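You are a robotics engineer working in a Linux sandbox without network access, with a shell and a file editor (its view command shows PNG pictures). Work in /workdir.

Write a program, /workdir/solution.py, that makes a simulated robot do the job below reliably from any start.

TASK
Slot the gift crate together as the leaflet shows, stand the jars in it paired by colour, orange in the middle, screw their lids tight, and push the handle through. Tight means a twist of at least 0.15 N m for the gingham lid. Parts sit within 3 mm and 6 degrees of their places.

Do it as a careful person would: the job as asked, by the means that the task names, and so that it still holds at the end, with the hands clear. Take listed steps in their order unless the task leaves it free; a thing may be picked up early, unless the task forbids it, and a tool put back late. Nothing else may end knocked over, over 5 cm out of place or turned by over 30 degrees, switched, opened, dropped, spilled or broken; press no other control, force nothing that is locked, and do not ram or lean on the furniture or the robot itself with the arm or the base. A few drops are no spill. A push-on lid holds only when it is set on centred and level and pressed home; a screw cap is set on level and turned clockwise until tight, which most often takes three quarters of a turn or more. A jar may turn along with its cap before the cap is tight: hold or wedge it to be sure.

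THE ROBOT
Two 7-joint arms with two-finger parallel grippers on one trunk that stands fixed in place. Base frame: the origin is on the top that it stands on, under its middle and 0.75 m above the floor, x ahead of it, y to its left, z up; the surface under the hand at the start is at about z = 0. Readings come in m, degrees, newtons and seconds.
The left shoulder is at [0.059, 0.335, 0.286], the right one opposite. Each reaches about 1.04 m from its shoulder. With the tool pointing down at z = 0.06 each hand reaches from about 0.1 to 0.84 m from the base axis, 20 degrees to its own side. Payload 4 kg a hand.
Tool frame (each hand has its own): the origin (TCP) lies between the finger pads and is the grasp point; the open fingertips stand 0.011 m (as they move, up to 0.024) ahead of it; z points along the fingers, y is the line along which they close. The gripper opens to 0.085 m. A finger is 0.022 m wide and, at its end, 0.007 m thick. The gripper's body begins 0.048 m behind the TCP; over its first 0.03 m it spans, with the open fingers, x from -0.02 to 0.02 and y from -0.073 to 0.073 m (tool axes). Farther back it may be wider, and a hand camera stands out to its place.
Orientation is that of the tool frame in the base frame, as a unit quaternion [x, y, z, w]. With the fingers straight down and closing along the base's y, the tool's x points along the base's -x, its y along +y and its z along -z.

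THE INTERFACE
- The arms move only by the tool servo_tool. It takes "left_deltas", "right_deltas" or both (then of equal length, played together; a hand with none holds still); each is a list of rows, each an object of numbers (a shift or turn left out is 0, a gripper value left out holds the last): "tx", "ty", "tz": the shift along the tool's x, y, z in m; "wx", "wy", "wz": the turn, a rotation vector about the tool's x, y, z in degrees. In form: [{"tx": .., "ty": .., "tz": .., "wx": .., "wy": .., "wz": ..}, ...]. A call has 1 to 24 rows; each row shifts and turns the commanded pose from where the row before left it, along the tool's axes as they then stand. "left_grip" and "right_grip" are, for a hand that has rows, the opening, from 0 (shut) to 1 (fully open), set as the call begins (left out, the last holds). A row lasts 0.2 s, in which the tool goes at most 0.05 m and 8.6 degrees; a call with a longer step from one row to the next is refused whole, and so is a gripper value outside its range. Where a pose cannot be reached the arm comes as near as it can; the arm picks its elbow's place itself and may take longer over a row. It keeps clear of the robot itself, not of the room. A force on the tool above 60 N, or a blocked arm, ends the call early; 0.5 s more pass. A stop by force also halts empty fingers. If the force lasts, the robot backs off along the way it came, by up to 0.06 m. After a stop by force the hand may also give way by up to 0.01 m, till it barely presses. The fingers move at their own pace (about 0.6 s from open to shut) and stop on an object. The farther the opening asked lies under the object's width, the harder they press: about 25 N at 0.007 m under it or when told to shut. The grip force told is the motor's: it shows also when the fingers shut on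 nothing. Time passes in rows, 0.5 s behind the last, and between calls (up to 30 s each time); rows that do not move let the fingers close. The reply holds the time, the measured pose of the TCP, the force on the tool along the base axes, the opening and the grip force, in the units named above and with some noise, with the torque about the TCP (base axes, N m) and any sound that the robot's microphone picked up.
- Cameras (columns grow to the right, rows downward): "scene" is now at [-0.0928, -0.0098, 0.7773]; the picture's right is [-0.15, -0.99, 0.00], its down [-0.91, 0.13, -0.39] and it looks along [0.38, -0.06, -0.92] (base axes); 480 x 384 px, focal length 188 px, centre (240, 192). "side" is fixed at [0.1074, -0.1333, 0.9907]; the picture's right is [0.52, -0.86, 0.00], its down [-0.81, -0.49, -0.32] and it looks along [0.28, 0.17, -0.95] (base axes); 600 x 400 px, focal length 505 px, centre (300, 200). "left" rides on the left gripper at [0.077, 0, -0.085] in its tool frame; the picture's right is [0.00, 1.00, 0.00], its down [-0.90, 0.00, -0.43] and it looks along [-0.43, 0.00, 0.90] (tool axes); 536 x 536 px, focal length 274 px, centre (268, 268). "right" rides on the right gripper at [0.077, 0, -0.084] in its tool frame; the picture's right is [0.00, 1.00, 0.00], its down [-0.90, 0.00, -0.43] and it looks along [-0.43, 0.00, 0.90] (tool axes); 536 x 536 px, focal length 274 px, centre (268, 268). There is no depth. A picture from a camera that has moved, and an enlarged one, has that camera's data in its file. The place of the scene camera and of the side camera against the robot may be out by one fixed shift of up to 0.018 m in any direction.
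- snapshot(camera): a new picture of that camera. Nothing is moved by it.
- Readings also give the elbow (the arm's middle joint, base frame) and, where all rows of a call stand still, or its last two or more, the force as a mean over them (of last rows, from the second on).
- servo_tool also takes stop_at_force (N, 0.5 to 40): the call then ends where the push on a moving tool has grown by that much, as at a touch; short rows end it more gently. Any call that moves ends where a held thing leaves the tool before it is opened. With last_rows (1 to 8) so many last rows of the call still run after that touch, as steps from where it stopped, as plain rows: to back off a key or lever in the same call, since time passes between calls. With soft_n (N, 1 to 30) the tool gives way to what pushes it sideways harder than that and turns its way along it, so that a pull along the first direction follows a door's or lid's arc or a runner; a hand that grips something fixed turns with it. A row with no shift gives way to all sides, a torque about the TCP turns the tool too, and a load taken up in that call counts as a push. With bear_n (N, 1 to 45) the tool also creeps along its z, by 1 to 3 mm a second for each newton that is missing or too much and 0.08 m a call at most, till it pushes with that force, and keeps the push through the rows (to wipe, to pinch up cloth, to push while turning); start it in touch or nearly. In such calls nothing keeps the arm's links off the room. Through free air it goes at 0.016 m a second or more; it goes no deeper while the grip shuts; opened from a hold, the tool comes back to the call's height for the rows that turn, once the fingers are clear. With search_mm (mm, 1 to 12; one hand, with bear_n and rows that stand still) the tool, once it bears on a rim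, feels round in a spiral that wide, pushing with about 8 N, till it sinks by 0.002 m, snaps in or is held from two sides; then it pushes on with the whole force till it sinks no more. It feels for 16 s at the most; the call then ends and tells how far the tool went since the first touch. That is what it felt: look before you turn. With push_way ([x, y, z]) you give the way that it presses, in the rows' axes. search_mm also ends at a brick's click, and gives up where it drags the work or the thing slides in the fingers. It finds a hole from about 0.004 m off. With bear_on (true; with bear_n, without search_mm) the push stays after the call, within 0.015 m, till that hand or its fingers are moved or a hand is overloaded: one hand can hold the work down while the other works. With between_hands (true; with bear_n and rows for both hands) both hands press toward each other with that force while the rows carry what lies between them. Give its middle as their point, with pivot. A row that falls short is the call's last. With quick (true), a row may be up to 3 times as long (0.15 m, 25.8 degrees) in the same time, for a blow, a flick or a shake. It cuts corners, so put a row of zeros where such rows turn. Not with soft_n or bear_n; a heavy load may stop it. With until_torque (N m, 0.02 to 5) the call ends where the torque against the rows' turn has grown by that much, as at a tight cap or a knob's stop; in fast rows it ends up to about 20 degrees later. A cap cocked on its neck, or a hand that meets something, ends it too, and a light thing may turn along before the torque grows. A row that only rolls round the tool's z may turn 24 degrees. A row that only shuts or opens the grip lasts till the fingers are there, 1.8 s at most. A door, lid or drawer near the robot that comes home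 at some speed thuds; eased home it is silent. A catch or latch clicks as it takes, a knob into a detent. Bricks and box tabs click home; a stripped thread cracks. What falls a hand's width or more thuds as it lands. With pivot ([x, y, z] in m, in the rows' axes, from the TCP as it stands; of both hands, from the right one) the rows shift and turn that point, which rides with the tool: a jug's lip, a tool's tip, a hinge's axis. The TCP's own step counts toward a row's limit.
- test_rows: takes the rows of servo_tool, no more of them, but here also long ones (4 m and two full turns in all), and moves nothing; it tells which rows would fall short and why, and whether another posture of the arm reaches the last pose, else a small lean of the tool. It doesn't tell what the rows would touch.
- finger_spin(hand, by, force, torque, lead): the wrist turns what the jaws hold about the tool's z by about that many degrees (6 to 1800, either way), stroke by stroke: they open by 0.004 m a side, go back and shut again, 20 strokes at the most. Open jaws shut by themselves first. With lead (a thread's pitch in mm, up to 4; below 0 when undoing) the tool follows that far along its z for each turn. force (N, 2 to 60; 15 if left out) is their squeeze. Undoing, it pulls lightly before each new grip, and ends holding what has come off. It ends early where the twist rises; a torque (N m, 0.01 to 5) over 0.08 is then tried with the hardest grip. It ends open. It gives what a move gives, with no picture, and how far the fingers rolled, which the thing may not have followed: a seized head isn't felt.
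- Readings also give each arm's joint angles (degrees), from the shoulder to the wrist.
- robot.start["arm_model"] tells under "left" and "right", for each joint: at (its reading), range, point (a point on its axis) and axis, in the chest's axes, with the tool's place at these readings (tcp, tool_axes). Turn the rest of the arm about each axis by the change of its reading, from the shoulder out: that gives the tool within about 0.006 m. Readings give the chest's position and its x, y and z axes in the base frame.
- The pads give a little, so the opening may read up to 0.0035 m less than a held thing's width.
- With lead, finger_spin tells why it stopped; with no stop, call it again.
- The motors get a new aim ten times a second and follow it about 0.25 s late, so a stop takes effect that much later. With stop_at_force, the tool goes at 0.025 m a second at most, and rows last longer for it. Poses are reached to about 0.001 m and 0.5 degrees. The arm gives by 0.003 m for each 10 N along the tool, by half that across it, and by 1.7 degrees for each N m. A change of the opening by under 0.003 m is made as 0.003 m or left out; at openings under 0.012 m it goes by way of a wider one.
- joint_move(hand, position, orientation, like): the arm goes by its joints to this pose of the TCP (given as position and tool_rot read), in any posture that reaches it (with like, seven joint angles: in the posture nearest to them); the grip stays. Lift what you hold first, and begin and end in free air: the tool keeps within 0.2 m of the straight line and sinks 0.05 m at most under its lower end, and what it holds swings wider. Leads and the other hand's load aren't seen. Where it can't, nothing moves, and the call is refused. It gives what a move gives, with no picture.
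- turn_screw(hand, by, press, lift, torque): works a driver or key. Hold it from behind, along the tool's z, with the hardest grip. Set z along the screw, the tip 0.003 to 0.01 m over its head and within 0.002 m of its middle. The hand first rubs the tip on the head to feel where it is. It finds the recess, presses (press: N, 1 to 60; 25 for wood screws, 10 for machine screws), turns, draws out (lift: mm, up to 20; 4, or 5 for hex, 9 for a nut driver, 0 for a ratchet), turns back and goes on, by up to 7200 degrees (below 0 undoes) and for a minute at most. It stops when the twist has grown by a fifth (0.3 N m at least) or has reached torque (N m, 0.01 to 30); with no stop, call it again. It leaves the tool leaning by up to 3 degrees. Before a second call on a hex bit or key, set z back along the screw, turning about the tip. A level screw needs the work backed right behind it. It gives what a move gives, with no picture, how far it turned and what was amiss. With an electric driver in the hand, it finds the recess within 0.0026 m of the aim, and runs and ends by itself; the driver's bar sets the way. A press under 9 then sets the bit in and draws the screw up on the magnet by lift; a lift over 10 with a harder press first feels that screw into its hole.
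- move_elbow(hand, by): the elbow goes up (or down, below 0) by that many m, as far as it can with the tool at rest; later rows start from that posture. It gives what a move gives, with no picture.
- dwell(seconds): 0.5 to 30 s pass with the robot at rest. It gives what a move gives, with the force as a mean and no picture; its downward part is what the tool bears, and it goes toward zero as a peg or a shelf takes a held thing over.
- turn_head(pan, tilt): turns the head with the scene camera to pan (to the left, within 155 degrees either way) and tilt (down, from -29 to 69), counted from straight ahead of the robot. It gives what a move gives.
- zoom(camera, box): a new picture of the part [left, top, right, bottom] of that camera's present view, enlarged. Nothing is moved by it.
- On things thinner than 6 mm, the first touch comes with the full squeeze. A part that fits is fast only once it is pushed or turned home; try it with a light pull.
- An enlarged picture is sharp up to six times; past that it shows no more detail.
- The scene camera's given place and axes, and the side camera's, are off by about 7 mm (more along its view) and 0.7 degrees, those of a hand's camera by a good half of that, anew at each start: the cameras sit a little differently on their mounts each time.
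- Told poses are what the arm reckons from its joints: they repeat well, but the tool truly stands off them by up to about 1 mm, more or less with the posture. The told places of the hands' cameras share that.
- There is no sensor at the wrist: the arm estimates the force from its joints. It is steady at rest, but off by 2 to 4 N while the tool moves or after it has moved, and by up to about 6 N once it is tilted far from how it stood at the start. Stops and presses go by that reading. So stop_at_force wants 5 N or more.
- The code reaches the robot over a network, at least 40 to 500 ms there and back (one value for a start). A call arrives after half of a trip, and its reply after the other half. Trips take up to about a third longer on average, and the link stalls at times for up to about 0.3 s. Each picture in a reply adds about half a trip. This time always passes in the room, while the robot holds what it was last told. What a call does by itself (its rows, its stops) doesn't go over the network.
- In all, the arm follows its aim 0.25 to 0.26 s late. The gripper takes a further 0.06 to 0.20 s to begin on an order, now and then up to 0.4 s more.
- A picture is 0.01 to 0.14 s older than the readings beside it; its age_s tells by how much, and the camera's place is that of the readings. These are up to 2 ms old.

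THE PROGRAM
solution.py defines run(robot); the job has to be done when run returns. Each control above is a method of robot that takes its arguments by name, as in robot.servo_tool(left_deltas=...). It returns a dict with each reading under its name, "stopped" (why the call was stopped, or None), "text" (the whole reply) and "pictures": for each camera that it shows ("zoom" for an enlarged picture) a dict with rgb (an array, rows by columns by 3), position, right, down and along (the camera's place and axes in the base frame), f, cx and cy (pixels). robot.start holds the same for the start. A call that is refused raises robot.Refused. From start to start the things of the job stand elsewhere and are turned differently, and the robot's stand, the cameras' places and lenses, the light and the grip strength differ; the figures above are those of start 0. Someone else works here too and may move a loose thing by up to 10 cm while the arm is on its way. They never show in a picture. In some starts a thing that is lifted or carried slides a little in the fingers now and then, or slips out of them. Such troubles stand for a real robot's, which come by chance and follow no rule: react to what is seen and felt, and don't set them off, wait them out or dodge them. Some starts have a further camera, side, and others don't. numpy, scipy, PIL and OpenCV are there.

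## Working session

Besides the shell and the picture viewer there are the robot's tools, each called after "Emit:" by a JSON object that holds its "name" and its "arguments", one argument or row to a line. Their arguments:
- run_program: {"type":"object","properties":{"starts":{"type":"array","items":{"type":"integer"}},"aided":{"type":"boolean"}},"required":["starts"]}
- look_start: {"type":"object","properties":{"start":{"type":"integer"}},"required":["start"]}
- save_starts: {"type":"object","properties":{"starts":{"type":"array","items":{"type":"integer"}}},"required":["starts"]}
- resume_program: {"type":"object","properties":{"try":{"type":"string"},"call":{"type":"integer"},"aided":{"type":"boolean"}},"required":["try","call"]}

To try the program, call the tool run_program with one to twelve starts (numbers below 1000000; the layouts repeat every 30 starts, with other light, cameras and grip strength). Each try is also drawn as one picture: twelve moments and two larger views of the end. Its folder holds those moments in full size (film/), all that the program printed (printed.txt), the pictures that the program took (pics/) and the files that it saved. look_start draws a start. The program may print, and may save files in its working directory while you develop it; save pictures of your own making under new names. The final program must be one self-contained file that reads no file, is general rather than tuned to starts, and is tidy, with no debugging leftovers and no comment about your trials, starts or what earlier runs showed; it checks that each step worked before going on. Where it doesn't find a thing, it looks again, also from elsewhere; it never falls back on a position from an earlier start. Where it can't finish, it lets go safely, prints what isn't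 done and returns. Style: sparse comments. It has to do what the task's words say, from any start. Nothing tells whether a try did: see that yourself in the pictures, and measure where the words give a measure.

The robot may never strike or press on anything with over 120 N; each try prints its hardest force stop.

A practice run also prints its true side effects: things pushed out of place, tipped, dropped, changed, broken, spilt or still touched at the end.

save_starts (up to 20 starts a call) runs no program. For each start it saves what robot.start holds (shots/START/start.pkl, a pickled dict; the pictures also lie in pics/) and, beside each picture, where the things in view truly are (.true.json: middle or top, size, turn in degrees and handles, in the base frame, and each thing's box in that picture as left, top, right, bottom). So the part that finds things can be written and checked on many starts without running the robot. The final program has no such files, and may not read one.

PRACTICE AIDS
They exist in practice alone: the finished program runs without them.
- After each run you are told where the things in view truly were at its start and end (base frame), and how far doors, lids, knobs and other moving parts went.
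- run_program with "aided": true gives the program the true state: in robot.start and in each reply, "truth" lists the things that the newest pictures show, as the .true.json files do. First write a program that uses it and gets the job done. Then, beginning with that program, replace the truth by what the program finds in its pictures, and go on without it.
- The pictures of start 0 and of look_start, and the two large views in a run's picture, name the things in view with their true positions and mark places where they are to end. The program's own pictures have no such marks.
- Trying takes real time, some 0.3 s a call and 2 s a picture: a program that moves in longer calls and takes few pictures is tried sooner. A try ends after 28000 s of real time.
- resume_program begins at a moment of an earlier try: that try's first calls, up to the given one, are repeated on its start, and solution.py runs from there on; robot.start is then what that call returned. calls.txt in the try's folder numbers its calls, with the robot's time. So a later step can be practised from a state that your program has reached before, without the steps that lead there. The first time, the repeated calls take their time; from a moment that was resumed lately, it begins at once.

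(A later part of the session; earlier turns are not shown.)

```bash
cd /workdir && diff /tmp/src_pre src -r | head -300; ls runs | tail -12
```

```text
diff -r /tmp/src_pre/a_geom.py src/a_geom.py
133,134c133,136
<             for a, b in {(min(i, j), max(i, j)) for face in ConvexHull(piece).simplices for i, j in zip(face, np.roll(face, 1))}:
<                 points.append(np.linspace(piece[a], piece[b], min(int(np.linalg.norm(piece[a] - piece[b]) / 0.005), 30) + 2))
---
>             for a, b in {(min(i, j), max(i, j)) for face in ConvexHull(piece).simplices
>                          for i, j in zip(face, np.roll(face, 1))}:
>                 points.append(np.linspace(piece[a], piece[b],
>                                           min(int(np.linalg.norm(piece[a] - piece[b]) / 0.005), 30) + 2))
158c160,161
<         if (corners.min(0) > other.corners.max(0) + within).any() or (corners.max(0) < other.corners.min(0) - within).any():
---
>         if (corners.min(0) > other.corners.max(0)
>             + within).any() or (corners.max(0) < other.corners.min(0) - within).any():
170c173,174
<     return sum((solid.hides(apply(inverse(T), points), apply(inverse(T), eye), grow) for solid, T in around), np.zeros(len(points))) > 0
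---
>     return sum((solid.hides(apply(inverse(T), points), apply(inverse(T), eye), grow) for solid, T in around),
>                np.zeros(len(points))) > 0
232c236,237
<                 beside = [a[k] + 0.5 * MM * way[k] + 0.3 * MM * out[k], a[k] - 0.5 * MM * way[k - 1] + 0.3 * MM * out[k - 1]]
---
>                 beside = [a[k] + 0.5 * MM * way[k] + 0.3 * MM * out[k],
>                           a[k] - 0.5 * MM * way[k - 1] + 0.3 * MM * out[k - 1]]
245c250,251
<         self.groups = np.where(lengthwise, self.middles[:, 2] > 0, 3 + np.round(self.middles[:, 0] / self.length * 2 * 0.7))
---
>         self.groups = np.where(lengthwise, self.middles[:, 2] > 0,
>                                3 + np.round(self.middles[:, 0] / self.length * 2 * 0.7))
266c272,273
<     rest = (np.broadcast_to(column, (len(a), width))[line] for column, width in zip((sign, group, *sides), (1, 1, 3, 3)))
---
>     rest = (np.broadcast_to(column, (len(a), width))[line]
>             for column, width in zip((sign, group, *sides), (1, 1, 3, 3)))
273c280,281
<     return stubs(points, following, sign, group, (way, 1.5 * radial * unit((points + following) * [1, 1, 0]) if radial else way))
---
>     return stubs(points, following, sign, group,
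>                  (way, 1.5 * radial * unit((points + following) * [1, 1, 0]) if radial else way))
278c286,287
<     k, j = np.array([(k, j) for k in range(-6, 7) for j in range(-6, 6) if (j + k) % 2 and np.hypot(k, j + 0.5) * size < radius]).T
---
>     k, j = np.array([(k, j) for k in range(-6, 7)
>                      for j in range(-6, 6) if (j + k) % 2 and np.hypot(k, j + 0.5) * size < radius]).T
294c303,304
<         order = cv2.convexHull(view.project(apply(T, corners)).astype(np.float32), clockwise=True, returnPoints=False)[:, 0]
---
>         order = cv2.convexHull(view.project(apply(T, corners)).astype(np.float32), clockwise=True,
>                                returnPoints=False)[:, 0]
312c322
<     """Clear glass. From above it shows by the top of the jam, from elsewhere also by the jam's outline and the labels."""
---
>     """Clear glass. From above it shows by the jam's top, from elsewhere also by the jam's outline and the labels."""
372c382,383
<         return ((h - low) % 360 <= high - low) & (s >= saturation[0]) & (s < saturation[1]) & (v > value[0]) & (v < value[1])
---
>         return ((h - low) % 360 <= high
>                 - low) & (s >= saturation[0]) & (s < saturation[1]) & (v > value[0]) & (v < value[1])
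378c389,390
< JAMS = {'cherry': hue_mask(-20, 12, (0.5, 2)), 'apricot': hue_mask(14, 45, (0.35, 2)), 'grape': hue_mask(245, 320, (0.3, 2))}
---
> JAMS = {'cherry': hue_mask(-20, 12, (0.5, 2)), 'apricot': hue_mask(14, 45, (0.35, 2)),
>         'grape': hue_mask(245, 320, (0.3, 2))}
383c395,396
<                     [(-17.3, 104), (17.3, 104), (16, 118.7), (11, 124.2), (4, 126), (-4, 126), (-11, 124.2), (-16, 118.7)]],
---
>                     [(-17.3, 104), (17.3, 104), (16, 118.7), (11, 124.2), (4, 126), (-4, 126), (-11, 124.2),
>                      (-16, 118.7)]],
396c409,410
< HOLLOW = Round('lid', [LID.corners / MM], shade, 0, [loop(ring(18.8, -5.5, 24), 0, 0, -UP, -1), loop(ring(21.4, -5.5, 24), 0, 1, -UP, 1)])
---
> HOLLOW = Round('lid', [LID.corners / MM], shade, 0,
>                [loop(ring(18.8, -5.5, 24), 0, 0, -UP, -1), loop(ring(21.4, -5.5, 24), 0, 1, -UP, 1)])
diff -r /tmp/src_pre/b_fit.py src/b_fit.py
189c189,190
<     waves = [np.abs((values - values.mean()) @ np.exp(2j * np.pi * along / period)) for period in np.arange(5.6, 7.5, 0.3) * MM]
---
>     waves = [np.abs((values - values.mean()) @ np.exp(2j * np.pi * along / period))
>              for period in np.arange(5.6, 7.5, 0.3) * MM]
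diff -r /tmp/src_pre/c_find.py src/c_find.py
17c17,18
<             weight = sample(view.uncovered, pixels) * np.minimum(view.sharpness(self.points), 1.2)[..., None].astype(np.float32) ** 2
---
>             weight = sample(view.uncovered,
>                             pixels) * np.minimum(view.sharpness(self.points), 1.2)[..., None].astype(np.float32) ** 2
26c27,28
<             outline = cv2.convexHull(((apply(thing.T, thing.model.corners)[:, :2] - self.low) / self.cell)[:, ::-1].astype(np.int32))
---
>             outline = cv2.convexHull(((apply(thing.T, thing.model.corners)[:, :2] - self.low)
>                                       / self.cell)[:, ::-1].astype(np.int32))
41c43,44
<         return (cv2.filter2D(cosine, -1, band * np.cos(angle)) + cv2.filter2D(sine, -1, band * np.sin(angle))) / band.sum()
---
>         return (cv2.filter2D(cosine, -1, band * np.cos(angle))
>                 + cv2.filter2D(sine, -1, band * np.sin(angle))) / band.sum()
44c47
<         """The best places and headings for an outline of this size; unless it has to be whole, its ends may be faint."""
---
>         """The best places and headings for an outline of this size; unless whole, its ends may be faint."""
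52c55,56
<                                    np.c_[turn, origin][::-1], (size, size), flags=cv2.INTER_LINEAR | cv2.WARP_INVERSE_MAP)
---
>                                    np.c_[turn, origin][::-1], (size, size),
>                                    flags=cv2.INTER_LINEAR | cv2.WARP_INVERSE_MAP)
55c59,60
<             sides = np.maximum([np.minimum(along[:-2 * j, i + k:size - i + k], along[2 * j:, i + k:size - i + k]) for k in (-i // 2, i // 2)], 0)
---
>             sides = np.maximum([np.minimum(along[:-2 * j, i + k:size - i + k], along[2 * j:, i + k:size - i + k])
>                                 for k in (-i // 2, i // 2)], 0)
65c70,71
<                     np.linalg.norm(place - p) < (0.012 if whole else 0.025) and abs(wrap(yaw - y, 180)) < 12 for p, y in kept):
---
>                     np.linalg.norm(place - p) < (0.012 if whole else 0.025) and abs(wrap(yaw - y, 180)) < 12
>                                                               for p, y in kept):
89c95,96
<         return np.concatenate([x[:3] * 60, x[3:6] * 30] + [(view.project(points) - seen).ravel() for view, seen in sightings])
---
>         return np.concatenate([x[:3] * 60, x[3:6] * 30]
>                               + [(view.project(points) - seen).ravel() for view, seen in sightings])
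154c161,162
<                 pixels = np.array([view.project(apply(pose([*place[:2], 0], rot('z', yaw)), local)) for place, yaw in places])
---
>                 pixels = np.array([view.project(apply(pose([*place[:2], 0], rot('z', yaw)), local))
>                                    for place, yaw in places])
198c206,207
<                     if (not 0.014 < np.linalg.norm(a[8] - b[8]) < 1.2 * longest or (np.abs(a[8] + b[8] - 2 * np.r_[self.centre, 0]) > 2 * self.half).any()
---
>                     if (not 0.014 < np.linalg.norm(a[8] - b[8]) < 1.2 * longest
>                         or (np.abs(a[8] + b[8] - 2 * np.r_[self.centre, 0]) > 2 * self.half).any()
204c213,214
<                     merit = np.mean([self.along(other, a + parts * (b - a), unit(b - a) * MM).mean(1) for other in self.views if other is not view], 0)
---
>                     merit = np.mean([self.along(other, a + parts * (b - a), unit(b - a) * MM).mean(1)
>                                      for other in self.views if other is not view], 0)
212c222,223
<                     np.linalg.norm(np.cross(points - m, w), axis=1).max() < 3 * MM and abs((middle - m) @ w) < 0.04 for m, w, _ in kept):
---
>                     np.linalg.norm(np.cross(points - m, w),
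>                                    axis=1).max() < 3 * MM and abs((middle - m) @ w) < 0.04 for m, w, _ in kept):
218c229,230
<         axes = {HANDLE: [UP], END: unit(np.array([(1, 0, 0), (-34.2, 0, 55), (34.2, 0, -55)]))}.get(model, [np.eye(3)[0]])
---
>         axes = {HANDLE: [UP],
>                 END: unit(np.array([(1, 0, 0), (-34.2, 0, 55), (34.2, 0, -55)]))}.get(model, [np.eye(3)[0]])
220c232,233
<         for (middle, way, view), axis, roll in product(self.lines(0.03 if model is JAR else 2 * model.reach, 12 if model is END else 24), axes, range(rolls)):
---
>         lines = self.lines(0.03 if model is JAR else 2 * model.reach, 12 if model is END else 24)
>         for (middle, way, view), axis, roll in product(lines, axes, range(rolls)):
229,230c242,245
<         charts = [Chart(self.views, self.centre, np.full(2, self.half), lambda _: MAT + z, 2 * MM) for z in (0.118, 0.095)]
<         tops = [top * [1, 1, 0] for chart in charts for top in chart.peaks(cv2.GaussianBlur(chart.mean(GREEN), (0, 0), 3), 0.03, 2)]
---
>         charts = [Chart(self.views, self.centre, np.full(2, self.half), lambda _: MAT + z, 2 * MM)
>                   for z in (0.118, 0.095)]
>         tops = [top * [1, 1, 0] for chart in charts
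>                 for top in chart.peaks(cv2.GaussianBlur(chart.mean(GREEN), (0, 0), 3), 0.03, 2)]
246c261,262
<                     cv2.fillConvexPoly(mask, cv2.convexHull(view.project(apply(thing.T, thing.model.corners)).astype(np.int32)), 0.1)
---
>                     corners = view.project(apply(thing.T, thing.model.corners))
>                     cv2.fillConvexPoly(mask, cv2.convexHull(corners.astype(np.int32)), 0.1)
251c267,268
<         axes = [rot('z', yaw) @ rot('y', tilt) for tilt in range(0, 181, 15) for yaw in np.arange(0, 360, 360 / (1 + int(23 * np.sin(np.radians(tilt)))))]
---
>         axes = [rot('z', yaw) @ rot('y', tilt) for tilt in range(0, 181, 15)
>                 for yaw in np.arange(0, 360, 360 / (1 + int(23 * np.sin(np.radians(tilt)))))]
256c273,274
<         for T, shifts in self.by_colour() if model is LID else chain(self.by_lines(model), self.by_top() if model is END else ()):
---
>         turns = self.by_colour() if model is LID else self.by_lines(model)
>         for T, shifts in chain(turns, self.by_top() if model is END else ()):
259,260c277,280
<                 edges = [(view, *looks_of(model, T, [view]).edges(view, T)[:2]) for view in best_views(self.views, T[None, :3, 3], 4)]
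<                 merit = np.hstack([self.along(view, points[::2] + shifts[:, None], halves[::2]) for view, points, halves in edges]).mean(1)
---
>                 edges = [(view, *looks_of(model, T, [view]).edges(view, T)[:2])
>                          for view in best_views(self.views, T[None, :3, 3], 4)]
>                 merit = np.hstack([self.along(view, points[::2] + shifts[:, None], halves[::2])
>                                    for view, points, halves in edges]).mean(1)
266c286,287
<                     and not any(close_to(T @ pose(R=turn), other, 5 * MM, 20) for other in kept for turn in model.turns)):
---
>                     and not any(close_to(T @ pose(R=turn), other, 5 * MM, 20)
>                                 for other in kept for turn in model.turns)):
301c322,323
<         tent = [(x, y, z) for y in (foot.min(), foot.max()) for x, z in ((front, 0), (front + 0.115, 0.28), (front + 0.25, 0))]
---
>         tent = [(x, y, z) for y in (foot.min(), foot.max())
>                 for x, z in ((front, 0), (front + 0.115, 0.28), (front + 0.25, 0))]
334c356,357
<             return [[shifted(at(place, height - under, [yaw], R)[0], rot('z', yaw)[:, 0] * slide * MM) for slide in slides]
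---
>             return [[shifted(at(place, height - under, [yaw], R)[0], rot('z', yaw)[:, 0] * slide * MM)
>                      for slide in slides]
358c381,382
<         return [(m, P) for m, P in self.others(*but) if np.linalg.norm(P[:2, 3] - T[:2, 3]) < m.reach + model.reach + within]
---
>         return [(m, P) for m, P in self.others(*but)
>                 if np.linalg.norm(P[:2, 3] - T[:2, 3]) < m.reach + model.reach + within]
363c387,388
<         thing = Thing(model, *best_fit(looks_of(model, T, views), T, views, (4.5, 4.5, 4.5, 8, 8, 8), near, T[:3, :3], enough))
---
>         thing = Thing(model, *best_fit(looks_of(model, T, views), T, views, (4.5, 4.5, 4.5, 8, 8, 8), near, T[:3, :3],
>                                        enough))
374c399
<         """Measure a part that is thought to stand level at a seat. A lid's checks repeat, so a fit far from it counts less."""
---
>         """Measure a part that should stand level at a seat. A lid's checks repeat, so a far fit counts less."""
376,377c401,404
<             T, near = pose([*(self.frame @ seat)[:2, 3], thing.place[2]], thing.T[:3, :3]), self.nearby(LID, thing.T, [thing])
<             fits = [fit_checks(shifted(T, beside), views, (2, 2, 2.5, 6, 6, 3), near, turns=[0]) for beside in [0, *ring(3 * MM, 0, 6)]]
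---
>             T, near = pose([*(self.frame @ seat)[:2, 3], thing.place[2]],
>                            thing.T[:3, :3]), self.nearby(LID, thing.T, [thing])
>             fits = [fit_checks(shifted(T, beside), views, (2, 2, 2.5, 6, 6, 3), near, turns=[0])
>                     for beside in [0, *ring(3 * MM, 0, 6)]]
382c409,410
<         return Thing(thing.model, *best_fit(thing.model, level, views, (2, 2, 0, 0, 0, 4), self.nearby(thing.model, level, [thing]), enough=0.7))
---
>         return Thing(thing.model, *best_fit(thing.model, level, views, (2, 2, 0, 0, 0, 4),
>                                             self.nearby(thing.model, level, [thing]), enough=0.7))
385c413
<         """Measure a lid that may have tipped or slid in the fingers. Its outline and their middle tell which check is which."""
---
>         """Measure a lid that may have tipped or slid. Its outline and the fingers' middle tell its checks apart."""
408c436,437
<         T, score = max((fit(JAR, shifted(jar.T, beside), views, (2, 2, 0, 0, 0, 6), (4, 3, 2, 1.5, 1.5), self.nearby(JAR, jar.T, [jar]))
---
>         T, score = max((fit(JAR, shifted(jar.T, beside), views, (2, 2, 0, 0, 0, 6), (4, 3, 2, 1.5, 1.5),
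>                             self.nearby(JAR, jar.T, [jar]))
416c445,446
<         fits = [fit(JAR, T @ pose(R=rot('z', about + more)), [view], (0.5, 0.5, 0, 0, 0, 5), (4, 3, 2, 1.5, 1.5), self.nearby(JAR, T, [jar]))
---
>         fits = [fit(JAR, T @ pose(R=rot('z', about + more)), [view], (0.5, 0.5, 0, 0, 0, 5), (4, 3, 2, 1.5, 1.5),
>                     self.nearby(JAR, T, [jar]))
424c454,455
<         z = MAT * (self.beyond_tray(thing.place) < 0) + BASE.thickness * self.over_base(thing) + np.ptp(thing.model.corners[:, k]) / 2
---
>         ground = MAT * (self.beyond_tray(thing.place) < 0) + BASE.thickness * self.over_base(thing)
>         z = ground + np.ptp(thing.model.corners[:, k]) / 2
434c465
<         """Look for so many more things of this kind than the room holds. Returns the best fits, with some doubtful ones."""
---
>         """Look for so many more things of this kind than the room holds. Returns the best fits, some doubtful."""
438c469,470
<         for lying, whole in ((0, True), (1, True), (0, False), (1, False))[:{JAR: 1, LID: 1, END: 2}.get(model, 2 + 2 * thorough)]:
---
>         for lying, whole in ((0, True), (1, True), (0, False),
>                              (1, False))[:{JAR: 1, LID: 1, END: 2}.get(model, 2 + 2 * thorough)]:
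440c472,473
<             for poses in self.guesses(model, lying, whole, views, centre, half, known + distinct(tried, known, 0.7, count) + self.fixtures[2:]):
---
>             for poses in self.guesses(model, lying, whole, views, centre, half,
>                                       known + distinct(tried, known, 0.7, count) + self.fixtures[2:]):
467c500,501
<             seen = max([seen, *self.search(JAR, views, 1, thing.place[:2], 0.04, [thing])], key=lambda jar: jar.score + jar.T[2, 2] / 20)
---
>             seen = max([seen, *self.search(JAR, views, 1, thing.place[:2], 0.04, [thing])],
>                        key=lambda jar: jar.score + jar.T[2, 2] / 20)
482c516,517
<             return fit(crate, pose([*place[:2], 0], rot('z', yaw)), views, (4, 4, 1.5, 0.2, 0.2, 2), (8, 5, 3, 2, 1.5, 1.5),
---
>             return fit(crate, pose([*place[:2], 0], rot('z', yaw)), views, (4, 4, 1.5, 0.2, 0.2, 2),
>                        (8, 5, 3, 2, 1.5, 1.5),
489c524,525
<             starts = [(place, yaw + wrap(turn - 90 - yaw, 180)) for place, turn in chart.rectangles(BASE.length, BASE.height, 4)]
---
>             starts = [(place, yaw + wrap(turn - 90 - yaw, 180))
>                       for place, turn in chart.rectangles(BASE.length, BASE.height, 4)]
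494c530,531
<                 frame, score = max([(frame, score)] + [fit_from(*start) for start in starts], key=lambda found: found[1])
---
>                 frame, score = max([(frame, score)] + [fit_from(*start) for start in starts],
>                                    key=lambda found: found[1])
515c552,553
<         bare = cv2.distanceTransform(np.pad(chart.mean(BLUE)[..., 0] > 0.3, 1).astype(np.uint8), cv2.DIST_L2, 3)[1:-1, 1:-1] * chart.cell
---
>         bare = cv2.distanceTransform(np.pad(chart.mean(BLUE)[..., 0] > 0.3, 1).astype(np.uint8), cv2.DIST_L2,
>                                      3)[1:-1, 1:-1] * chart.cell
518c556,557
<         room = [sample(bare, (apply(T, thing.model.skin)[:, :2] - chart.low)[:, ::-1] / chart.cell).min() for T in poses]
---
>         room = [sample(bare, (apply(T, thing.model.skin)[:, :2] - chart.low)[:, ::-1] / chart.cell).min()
>                 for T in poses]
529c568,569
<         values = [(sample(view.layer(tint), view.project(points[seen])).mean(), seen.mean() * view.sharpness(points[0]) ** 2)
---
>         values = [(sample(view.layer(tint), view.project(points[seen])).mean(),
>                    seen.mean() * view.sharpness(points[0]) ** 2)
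550c590,591
<             shares = {jam: max(self.share(mask, apply(thing.T, face), views) for face in faces) for jam, mask in JAMS.items()}
---
>             shares = {jam: max(self.share(mask, apply(thing.T, face), views) for face in faces)
>                       for jam, mask in JAMS.items()}
diff -r /tmp/src_pre/d_arm.py src/d_arm.py
6c6
<     """One arm with its camera. A stance is the tool's x, y, z, its yaw (unwrapped) and its lean about the base's x and y."""
---
>     """An arm and its camera. A stance is the tool's x, y, z, unwrapped yaw, and lean about the base's x and y."""
050_start68
050_start70
050_start73
050_start77
050_start79
050_start85
051_start85
052_start85
053_start85
054_start68
055_start73
056_start147
```

```bash
cd /workdir && diff /tmp/src_pre src -r | sed -n '300,700p' | grep -v '^<' | grep -v '^---'; cat tools/ed.py
```

```text
>     """An arm and its camera. A stance is the tool's x, y, z, unwrapped yaw, and lean about the base's x and y."""
23c23,24
>         self.stands_at(pose(reply[self.name + '_position'],
>                             Rotation.from_quat(reply[self.name + '_tool_rot']).as_matrix()))
46a48
>             orientation = Rotation.from_matrix(facing(*stance[3:])).as_quat().tolist()
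48,49c50,51
>                 self.read(self.robot.joint_move(hand=self.name, position=stance[:3].tolist(), orientation=orientation,
>                                                 like=[0, 0, 0, 100, 0, 70, 70]))
68c70
>         """True where the elbow is at its limit, or so nearly over the shoulder that its joints may swing round."""
71c73,74
>         upper_arm = np.degrees(np.arccos(min((span ** 2 + 0.0786) / (0.842 * span), 1)))
>         return span < 0.255 or angle_between(wrist, UP) - upper_arm < 7
81c84,85
>         return (self.yaw_room(stance) >= 0 and np.hypot(*wrist[:2]) > 0.18 + margin
>                 and 0.255 + margin < np.linalg.norm(wrist) < 0.7
97c101,102
>         return [np.r_[self.shoulder[:2] + s[0] * rot('z', s[1])[:2, 0], s[2:]]
>                 for s in np.linspace(a, b, int(count) + 2)[1:]]
111c116,117
>         return path, [dict(zip(('tx', 'ty', 'tz', 'wx', 'wy', 'wz'),
>                                map(float, [*T[:3, 3], *np.degrees(spin_of(T[:3, :3]))])))
116c122,123
>             reply = self.robot.test_rows(**{self.name
>                                             + '_deltas': self.rows(goals[::-1 - len(goals) // 12][::-1], 0.3, 60)[1]})
123c130
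>         """Go through the stances in straight lines; a repeated one is a pause. Returns why it ended early, if so."""
135c142,143
>                 misses = np.array([apart(frame_of(stance), self.tool) for stance in line]) * (1, MM)
>                 nearest = line[np.argmin(np.hypot(*misses.T))]
diff -r /tmp/src_pre/e_plan.py src/e_plan.py
6c6
>     """The tool's pose G in a thing's frame, the width held and the openings. A final grasp can seat the thing."""
29c29,30
>             pad = np.array([(x + a, 0, way * (top - b)) for a in range(-10, 11, 2)
>                             for b in np.linspace(1, depth, 7)]) * MM
33c34,35
>                 yield from pinches((x, 0, way * (top - depth)), (0, 1, 0), (0, 0, -way), 8, 14, cost,
>                                    (0, -12, 12, -24, 24))
37c39,40
>                     yield from pinches((x, -2.3 * way, 0), (0, 0, 1), (0, -way, 0), 2 * top, play, cost + (x / 40) ** 2,
>                                        (0, -20, 20, -35, 35))
54c57,58
>             yield from pinches(R @ (-depth, 0, z), R[:, 1], -R[:, 0], 12, 9, cost + (z / 40) ** 2 + (roll / 14) ** 2,
>                                final=False)
65c69,70
>             yield from pinches(reach * approach - 9 * UP, closing, approach, 44, play, cost + 8 - reach / 3,
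>                                final=False)
72c77,78
>             yield from pinches(UP * way * (0.5 - min(lean / 6, 4.5)), closing, -UP * way, 42, play, cost + 6,
>                                (-lean, lean), way > 0)
78c84,85
>     return list(plate_grasps(model) if isinstance(model, Plate)
>                 else {HANDLE: handle_grasps, JAR: jar_grasps, LID: lid_grasps}[model]())
95c102,103
>                 yield from pinches_round(UP * z, closing, 2 * corner.sum() + 15, 3 + np.ptp(corner)
>                                          if turn % 90 else -7, 4 * bool(turn % 90))
99c107,108
>             yield from pinches(16.5 * UP + 5 * side, np.cross(side, UP), unit(side - 0.01 * UP), 36, play,
>                                36 - play / 3, final=False)
139c148,149
>         failed = sum(17 * close_to(where, tool, 0.012, 25) + 3 * close_to(where, tool, 0.05, 181)
>                      for who, where in self.failures if who is arm)
167c177,178
>             cost += self.crowding(tool, grasp.entry,
>                                   grasp.width) + 40 * self.room.unswept(apply(tool, tips), self.views)
183c194,195
>             self.known[arm, grasp, exact] = self.placing(arm, grasp.G, grasp.release,
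>                                                          exact)[0] if grasp.final else np.inf
196c208,209
>             own = second.cost + 6 * (spread > 135)
>             total = own + self.seating(arm.other, second, False)
201c214
>                 total = own + (10 - room / (2 * MM)) ** 2 / 4 + self.seating(arm.other, second, True)
203c216,217
>         return cheapest([second for second in grasps(self.thing.model) if second.final and second.G[2, 2] < -0.9],
>                         cost, 30)
220c234,235
>             return np.inf if exact and cost < np.inf and gap(hand(option[1].entry), option[1].G, model, np.eye(4),
>                                                              MM) < 0 else cost
240c255
>         """An arm, where its shut fingers start and the way they push: toward the most room, a jar toward upright."""
diff -r /tmp/src_pre/f_job.py src/f_job.py
6c6
>     """A part's seat in the crate's frame and the way there: offsets in mm with a yaw, the first for looking."""
87c87
>         """Feel for the neck from just above it. A lid that rests on the rim tips in the fingers, away from it."""
102c102,103
>             if high > 7.5 or tilt > 16 or self.job.clearance(arm, self.stance(*aim),
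>                                                              but=[self.part, self.step.under.thing]) < 0.3 * MM:
206c207,208
>         self.near, self.far = sorted((step.thing for step in job.steps if step.model is END),
>                                      key=lambda end: end.seat[:3, 3] @ self.way)
209c211,212
>         return self.arm.stance_for(self.room.frame @ shifted(self.seat, UP * rise - self.way * short)
>                                    @ inverse(self.arm.in_hand))
228c231,232
>         yaws = sorted(heading(self.room.frame[:3, 0]) + np.array([0, 180]),
>                       key=lambda yaw: abs(wrap(yaw - free.stance[3] - turn)))
239c243,244
>         T, score = best_fit(HANDLE, before, views, (2, 2, 3, 1.6, 1.6, 0), self.room.others(self.handle),
>                             before[:3, :3], 0.7)
254c259,260
>                 goal = self.arm.stance_for(pose(pivot, spin(turn)) @ pose(-pivot)
>                                            @ frame_of(self.ahead(-3.5 * MM - self.depth(end))))
350c356,357
>             return arm.line([*(arm.eased(stance)
>                                if min(np.abs(stance - end)[:3].max() for end in (start, goal)) > 0.02 else stance
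369c376,377
>         stances = [arm.backed(distance, goal) if way is None else moved(goal, way * distance)
>                    for distance in np.arange(0.06, 0.2, 0.015)]
375c383,384
>             return sum(min(self.clearance(arm, moved(start, way * distance)), distance / 10)
>                        for distance in (0.008, 0.016, 0.028, 0.042, 0.06))
379c388,389
>             way = max([way, UP, *unit(ring(0.5, 1, 8)), *unit(ring(1.3, 1, 8))],
>                       key=lambda way: room(way) + way[2] * MM)
394c404,405
>         return (arm.reaches(stance) and not arm.cramped(stance)
>                 and (not self.room or self.clearance(arm, stance) > margin))
421c432,433
>                 for yaw, pitch, beside in ((10, 0, -0.09), (10, 0, 0.09), (90, 0, 0), (170, 15, 0.09),
>                                            (170, -15, -0.09), (250, 0, 0)):
423c435,436
>                     own.append(self.view_of(arm, base[:3, 3] + rot('z', yaw)[:, 1] * beside * arm.side, [yaw],
>                                             0.28, pitch))
447c460,461
>         sights = ((0.19, 0.08, 200, 0), (0.16, 0.25, 180, 10), (-0.04, 0.27, 180, -5), (0.08, 0.27, 90, 10),
>                   (0.02, 0.3, 20, -10))
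450c464,465
>             stance = arm.eased(arm.aim(np.array([middle[0] + x, middle[1] + y * arm.side, MAT]), 0.34,
>                                        (yaw + turn) * arm.side, pitch))
466c481,482
>                 shorter = [thing for thing in self.room.things
>                            if thing.seat is None and thing.model in kinds[rank + 1:5]]
473c489,490
>                 self.room.things = [thing for thing in self.room.things if thing not in shorter
>                                     or not any(map(thing.overlaps, sure))] + sure
483c500,501
>         sights += [(heading(target - arm.shoulder) + arm.side * (yaw + turn / 3), -20)
>                    for yaw in (290, 205, 115, 30)] * slanted
506c524
>         """The loose things that suit a step. A missing one is looked for where it was lost, then everywhere."""
508c526,527
>             return [thing for thing in self.room.things
>                     if thing.model is step.model and thing.jam == step.jam and thing.seat is None]
538c557,558
>             return [self.room.frame @ step.seat @ pose([0, -way * 0.007, 0], rot('z', -90 * way) @ rot('y', -90))
>                     @ pose(R=turn)
577c597,598
>         thing = min(self.find(step),
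>                     key=lambda thing: thing.tries + (thing.score < 0.62) - 4 * self.room.over_base(thing))
583c604,605
>                 views = [self.view_of(arm, thing.place,
>                                       hover[3] + np.r_[np.roll([70, -70, 110, -110, 35, -35], -attempt), 0])]
609c631,632
>                 if views[-1].sees(apply(other.T, other.model.corners),
>                                   self.room.others(other)).mean() > 0.85 and len(views) == 1:
616c639,640
>         blocked = all(arm.feel(goal, force=force) and np.linalg.norm(arm.tool[:3, 3] - goal[:3]) > 1.5 * MM
>                       for force in (7, 5.5))
655c679,680
>             square_on = abs(unit(eye - thing.place) @ arm.tool[:3, 1])
>             return (1 - hidden(points, eye, around).mean()) * square_on * min(free.yaw_room(stance) / 20, 1)
675c700,701
>             T, score = max((best_fit(thing.model, shifted(thing.T, -UP * slid * MM), [own, view], play,
>                                      self.room.others(thing),
693c719,720
>         poses = [pose([0.42, 0, lowest], rot('y', roll)) @ pose(turned[:, 3], turned[:, :3])
>                  for roll in range(0, 360, 15)]
728c755,756
>                 second = min((grasp for grasp in grasps(thing.model)
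>                               if grasp.entry == second.entry and grasp.cost == second.cost),
742c770
>         """Set the held thing on a bare part of the mat: upright, else on its lowest face, else as it is."""
751c779,780
>         tops = [thing.T[:3, 2]] if thing.model in (JAR, LID) else []
>         tops += [thing.T[:3, k] * np.sign(thing.T[2, k]), -arm.tool[:3, 2]]
802c831
>         """Have a free hand find the crate again from high up. Now and then set the part down and start afresh."""
809c838,839
>         self.find_crate(self.view_of(arm, self.room.frame[:3, 3], arm.side * (np.array([40, 90, 0]) + 30 * attempt),
>                                      0.36, high=5))
851c881,882
>                 if seen.score > 0.5 and close_to(seen.T, self.room.frame @ seat,
>                                                  *{JAR: (4 * MM, 12), LID: (5 * MM, 12)}.get(thing.model, (3 * MM, 6))):
855c886,887
>                 views.append(self.view_of(arm, thing.place,
>                                           arm.stance[3] + np.array([turn, -turn, 180 - turn, turn - 180]), pitch=8))
868c900,901
>             return (arm.reaches(np.r_[place, yaw, 0, 0], 0)
>                     and not hidden(top, apply(tool, arm.camera[:3, 3]), around).any()
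931c964,965
>         goal = min(goals, key=lambda T: np.dot(apart(T, arm.held.T),
>                                                (100, 1))) if begun else Planner(self.room, arm.held, goals).goal(arm)
972c1006,1007
>             start, goal = (arm.stance_for(self.room.frame @ step.seat
>                                           @ pose([0, side * 0.1025 + y, tip_reach(0.012) - 0.009], facing(90 * side)))
986c1021
>         """Look the crate over; a part that is not seen in its place counts as not done. Lids stand for their jars."""
992c1027,1028
>                     seen = (self.room.measure_seated(step.thing, best_views(views, step.thing.place[None], 4),
>                                                      step.seat) if step.model is LID
def sub(f,a,b,n=1):
    f='/workdir/src/'+f
    s=open(f).read(); assert s.count(a)>=1,(f,a); assert n==0 or s.count(a)==1,('many',f,a); open(f,'w').write(s.replace(a,b))
```

```bash
cd /workdir && cp -r src /tmp/src_wrapped && p(){ f=$1; shift; for r in "$@"; do sed -n "${r}p" src/$f; echo ..; done; }; p a_geom.py 128,138 156,164 170,175 284,289 380,384; p c_find.py 14,30 66,73 204,226 398,406 466,475 514,520 550,558; p d_arm.py 119,125; p e_plan.py 99,105 174,180 192,196 232,237; p f_job.py 100,105 354,359 487,491 629,633 698,703 879,888 962,966 1004,1009; grep -n "group" src/c_find.py
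```

```text
    @cached_property
    def skin(self):
        """Points along the edges of the pieces."""
        points = []
        for piece in self.pieces:
            for a, b in {(min(i, j), max(i, j)) for face in ConvexHull(piece).simplices
                         for i, j in zip(face, np.roll(face, 1))}:
                points.append(np.linspace(piece[a], piece[b],
                                          min(int(np.linalg.norm(piece[a] - piece[b]) / 0.005), 30) + 2))
        points = np.vstack(points)
        return points[np.unique(np.round(points / 0.002), axis=0, return_index=True)[1]]
..
    """The distance between two posed solids, as far as it is less than within."""
    pairs = [(a, b, inverse(B) @ A), (b, a, inverse(A) @ B)]
    for one, other, T in pairs:
        corners = apply(T, one.corners)
        if (corners.min(0) > other.corners.max(0)
            + within).any() or (corners.max(0) < other.corners.min(0) - within).any():
            return within
    least = within
    for one, other, T in pairs:
..

def hidden(points, eye, around, grow=0.0):
    """Which points the solids round about hide from an eye."""
    return sum((solid.hides(apply(inverse(T), points), apply(inverse(T), eye), grow) for solid, T in around),
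               np.zeros(len(points))) > 0

..
def checks(size, radius, z):
    """Stubs of a gingham pattern with a corner in the middle."""
    k, j = np.array([(k, j) for k in range(-6, 7)
                     for j in range(-6, 6) if (j + k) % 2 and np.hypot(k, j + 0.5) * size < radius]).T
    a, b = (np.c_[k * size, (j + part) * size, np.full(len(k), z)] for part in (0.07, 0.93))
    sign = (1 - 2 * (k % 2))[:, None]
..
    def mask(rgb):
        h, s, v = cv2.split(cv2.cvtColor(cv2.GaussianBlur(rgb, (0, 0), 0.8) / 255, cv2.COLOR_RGB2HSV))
        return ((h - low) % 360 <= high
                - low) & (s >= saturation[0]) & (s < saturation[1]) & (v > value[0]) & (v < value[1])
    return mask
..
        total, weights = 0, np.full((*self.points.shape[:2], 1), 0.1, np.float32)
        for view in self.views:
            pixels = view.project(self.points).astype(np.float32)
            weight = sample(view.uncovered,
                            pixels) * np.minimum(view.sharpness(self.points), 1.2)[..., None].astype(np.float32) ** 2
            if weight.max() > 0.05:
                total, weights = total + treat(sample(view.layer(tint), pixels)) * weight, weights + weight
        return total / weights

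    def grain(self):
        """The edges that run away from known things."""
        grain = self.mean(shade, doubled) + np.zeros(2, np.float32)
        for thing in self.known:
            outline = cv2.convexHull(((apply(thing.T, thing.model.corners)[:, :2] - self.low)
                                      / self.cell)[:, ::-1].astype(np.int32))
            cv2.polylines(cv2.fillConvexPoly(grain, outline, 0), [outline], True, 0, int(0.012 / self.cell))
        return grain
..
                found.append((best, self.low + self.cell * (origin + turn @ [u + i, v + j]), yaw))
        kept = []
        for best, place, yaw in sorted(found, key=lambda entry: -entry[0]):
            if best > 0.002 and len(kept) < count and not any(
                    np.linalg.norm(place - p) < (0.012 if whole else 0.025) and abs(wrap(yaw - y, 180)) < 12
                                                              for p, y in kept):
                kept.append((place, yaw))
        return kept
..
                for ends in [] if segments is None else segments.reshape(-1, 2, 2):
                    a, b = (view.on_level(np.tile(end, (len(levels), 1)), levels) for end in ends)
                    if (not 0.014 < np.linalg.norm(a[8] - b[8]) < 1.2 * longest
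                        or (np.abs(a[8] + b[8] - 2 * np.r_[self.centre, 0]) > 2 * self.half).any()
                            or sample(self.free[view], ends[0] + parts * (ends[1] - ends[0])).mean() < 0.5):
                        continue
                    a, b = a[pairs[0]], b[pairs[1]]
                    gentle = np.abs(unit(b - a)[:, 2]) < 0.7
                    a, b = a[gentle, None], b[gentle, None]
                    merit = np.mean([self.along(other, a + parts * (b - a), unit(b - a) * MM).mean(1)
                                     for other in self.views if other is not view], 0)
                    k = np.argmax(merit)
                    found.append((merit[k] * np.linalg.norm(b[k] - a[k]) ** 0.3, a[k, 0], b[k, 0], view))
        kept = []
        for _, a, b, view in sorted(found, key=lambda entry: -entry[0]):
            middle, way, points = (a + b) / 2, unit(b - a), a + parts * (b - a)
            on_rim = (np.abs(self.room.beyond_tray(points) + 3 * MM) < 8 * MM).all() and middle[2] < 0.02
            if len(kept) < count and not on_rim and self.is_open(points, 1 * MM).mean() > 0.5 and not any(
                    np.linalg.norm(np.cross(points - m, w),
                                   axis=1).max() < 3 * MM and abs((middle - m) @ w) < 0.04 for m, w, _ in kept):
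                kept.append((middle, way, view))
        return kept

..
    def measure_seated(self, thing, views, seat):
        """Measure a part that should stand level at a seat. A lid's checks repeat, so a far fit counts less."""
        if thing.model is LID:
            T, near = pose([*(self.frame @ seat)[:2, 3], thing.place[2]],
                           thing.T[:3, :3]), self.nearby(LID, thing.T, [thing])
            fits = [fit_checks(shifted(T, beside), views, (2, 2, 2.5, 6, 6, 3), near, turns=[0])
                    for beside in [0, *ring(3 * MM, 0, 6)]]
            return Thing(LID, *max(fits, key=lambda found: found[1] + agreement(LID, found[0], views, near) / 2
                                   - 60 * max(np.linalg.norm((found[0] - T)[:2, 3]) - 2.5 * MM, 0)))
..
        centre, half = (self.centre, self.half) if centre is None else (centre, np.array([half, half]))
        known = [thing for thing in self.things if thing not in but]
        tried = []
        for lying, whole in ((0, True), (1, True), (0, False),
                             (1, False))[:{JAR: 1, LID: 1, END: 2}.get(model, 2 + 2 * thorough)]:
            fresh = []
            for poses in self.guesses(model, lying, whole, views, centre, half,
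                                      known + distinct(tried, known, 0.7, count) + self.fixtures[2:]):
                guess = Thing(model, poses[0])
                if not any(guess.overlaps(thing) for thing in known if thing.model is not BASE):
..

        def fit_from(place, yaw):
            return fit(crate, pose([*place[:2], 0], rot('z', yaw)), views, (4, 4, 1.5, 0.2, 0.2, 2),
                       (8, 5, 3, 2, 1.5, 1.5),
                       self.others(*crate.parts))

        yaw = heading(self.frame[:3, 0])
..
        R = swing(top, UP) @ thing.T[:3, :3]
        chart = Chart(views, middle, (0.16, 0.18), lambda _: MAT, 3 * MM)
        bare = cv2.distanceTransform(np.pad(chart.mean(BLUE)[..., 0] > 0.3, 1).astype(np.uint8), cv2.DIST_L2,
                                     3)[1:-1, 1:-1] * chart.cell
        poses = [pose(place - UP * (thing.model.corners @ R[2]).min(), rot('z', yaw) @ R)
                 for place in chart.peaks(bare, 0.03, 5) for yaw in range(0, 360, 30)]
        room = [sample(bare, (apply(T, thing.model.skin)[:, :2] - chart.low)[:, ::-1] / chart.cell).min()
                for T in poses]
        return [T for T, space in zip(poses, room) if space >= 0.6 * max(room)]
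..

    def can_follow(self, goals):
        try:
            reply = self.robot.test_rows(**{self.name
                                            + '_deltas': self.rows(goals[::-1 - len(goals) // 12][::-1], 0.3, 60)[1]})
        except self.robot.Refused:
            return False
..
        for turn in (0, 30, 45, 60, 90, 120, 135, 150):
            closing, corner = rot('z', turn)[:, 0], np.abs(rot('z', turn)[:2, 0]) * 14.5
            for z in (-15, -7, 1):
                yield from pinches_round(UP * z, closing, 2 * corner.sum() + 15, 3 + np.ptp(corner)
                                         if turn % 90 else -7, 4 * bool(turn % 90))
        for reach in (0, -8):
            yield from pinches_round(0 * UP, UP, 52, reach, 2 - reach / 3)
..
        if exact and cost < np.inf:
            tips = box((-0.012, 0, 0.012), np.outer((-1, 1), grasp.entry / 2 + np.array([0, 0.004, 0.009])).ravel(),
                       [tip_reach(grasp.width) - 0.003])
            cost += self.crowding(tool, grasp.entry,
                                  grasp.width) + 40 * self.room.unswept(apply(tool, tips), self.views)
        return cost

..
    def seating(self, arm, grasp, exact):
        if (arm, grasp, exact) not in self.known:
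            self.known[arm, grasp, exact] = self.placing(arm, grasp.G, grasp.release,
                                                         exact)[0] if grasp.final else np.inf
        return self.known[arm, grasp, exact]
..
        def askew(option, exact):
            cost = anyhow(option, exact)
            return np.inf if exact and cost < np.inf and gap(hand(option[1].entry), option[1].G, model, np.eye(4),
                                                             MM) < 0 else cost

        model = self.thing.model
..
                continue
            aim, lowest = next(round_about) if tilt < 3.5 else aim - 1.6 * unit(lean), 4.5
            if high > 7.5 or tilt > 16 or self.job.clearance(arm, self.stance(*aim),
                                                             but=[self.part, self.step.under.thing]) < 0.3 * MM:
                break
            arm.move(moved(arm.stance, UP * (9 - high) * MM), *[self.stance(*aim + 9 * UP)] * 2, step=0.004)
..
        def through(stances):
            stances = arm.line(stances, 0.04, 8.4)[1:-1]
            return arm.line([*(arm.eased(stance)
                               if min(np.abs(stance - end)[:3].max() for end in (start, goal)) > 0.02 else stance
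                               for stance in stances), goal], 0.04, 8.4)[1:]

..
                sure = [thing for thing in found[:missing] if thing.score > SURE]
                doubts = [thing for thing in doubts if thing.model is not model] + found[len(sure):]
                self.room.things = [thing for thing in self.room.things if thing not in shorter
                                    or not any(map(thing.overlaps, sure))] + sure
        trace('stock', [(t.model.name, t.jam, t.place.round(3), round(t.score, 2)) for t in self.room.things if t.seat is None])  # dbg
..
        for other in list(self.room.things):
            if other.seat is None and other is not thing and np.linalg.norm(other.place - thing.place) < 0.16:
                if views[-1].sees(apply(other.T, other.model.corners),
                                  self.room.others(other)).mean() > 0.85 and len(views) == 1:
                    self.room.track(other, views)
..
                view.move(self.room.frame @ inverse(frame))
            play = (4, 0.7, 4, 0.6, 5, 6 if thing.model is JAR else 0.6)
            T, score = max((best_fit(thing.model, shifted(thing.T, -UP * slid * MM), [own, view], play,
                                     self.room.others(thing),
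                                     arm.tool[:3, :3], 0.6) for slid in (0, 6, 12, 18)), key=lambda found: found[1])
            compare('sighted %.2f' % score, Thing(thing.model, T))  # dbg
..
                seen = self.room.measure_seated(thing, views, seat)
                compare('placed %.2f' % seen.score, seen)  # dbg
                if seen.score > 0.5 and close_to(seen.T, self.room.frame @ seat,
                                                 *{JAR: (4 * MM, 12), LID: (5 * MM, 12)}.get(thing.model, (3 * MM, 6))):
                    thing.T = seen.T
                    return True
            if turn:
                views.append(self.view_of(arm, thing.place,
                                          arm.stance[3] + np.array([turn, -turn, 180 - turn, turn - 180]), pitch=8))
        thing.T = self.room.measure(thing.model, thing.T, views, [thing], 0.72).T
..
    def thread_handle(self, arm, step):
        goals, begun = self.goals(step), self.room.threaded(arm.held)
        goal = min(goals, key=lambda T: np.dot(apart(T, arm.held.T),
                                               (100, 1))) if begun else Planner(self.room, arm.held, goals).goal(arm)
        if goal is None:
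..
                arm = arm.other
                self.find_crate(self.view_of(arm, handle.place, [yaw, yaw + 180], 0.2, -10, 5))
            start, goal = (arm.stance_for(self.room.frame @ step.seat
                                          @ pose([0, side * 0.1025 + y, tip_reach(0.012) - 0.009], facing(90 * side)))
                           for y in (side * max(side * offset, 0), side * max(-side * offset, 0)))
            self.travel(arm, arm.backed(0.05, start), 0.026)
..
147:            points, halves, sign, group = part.model.edges(view, T @ part.seat)
```

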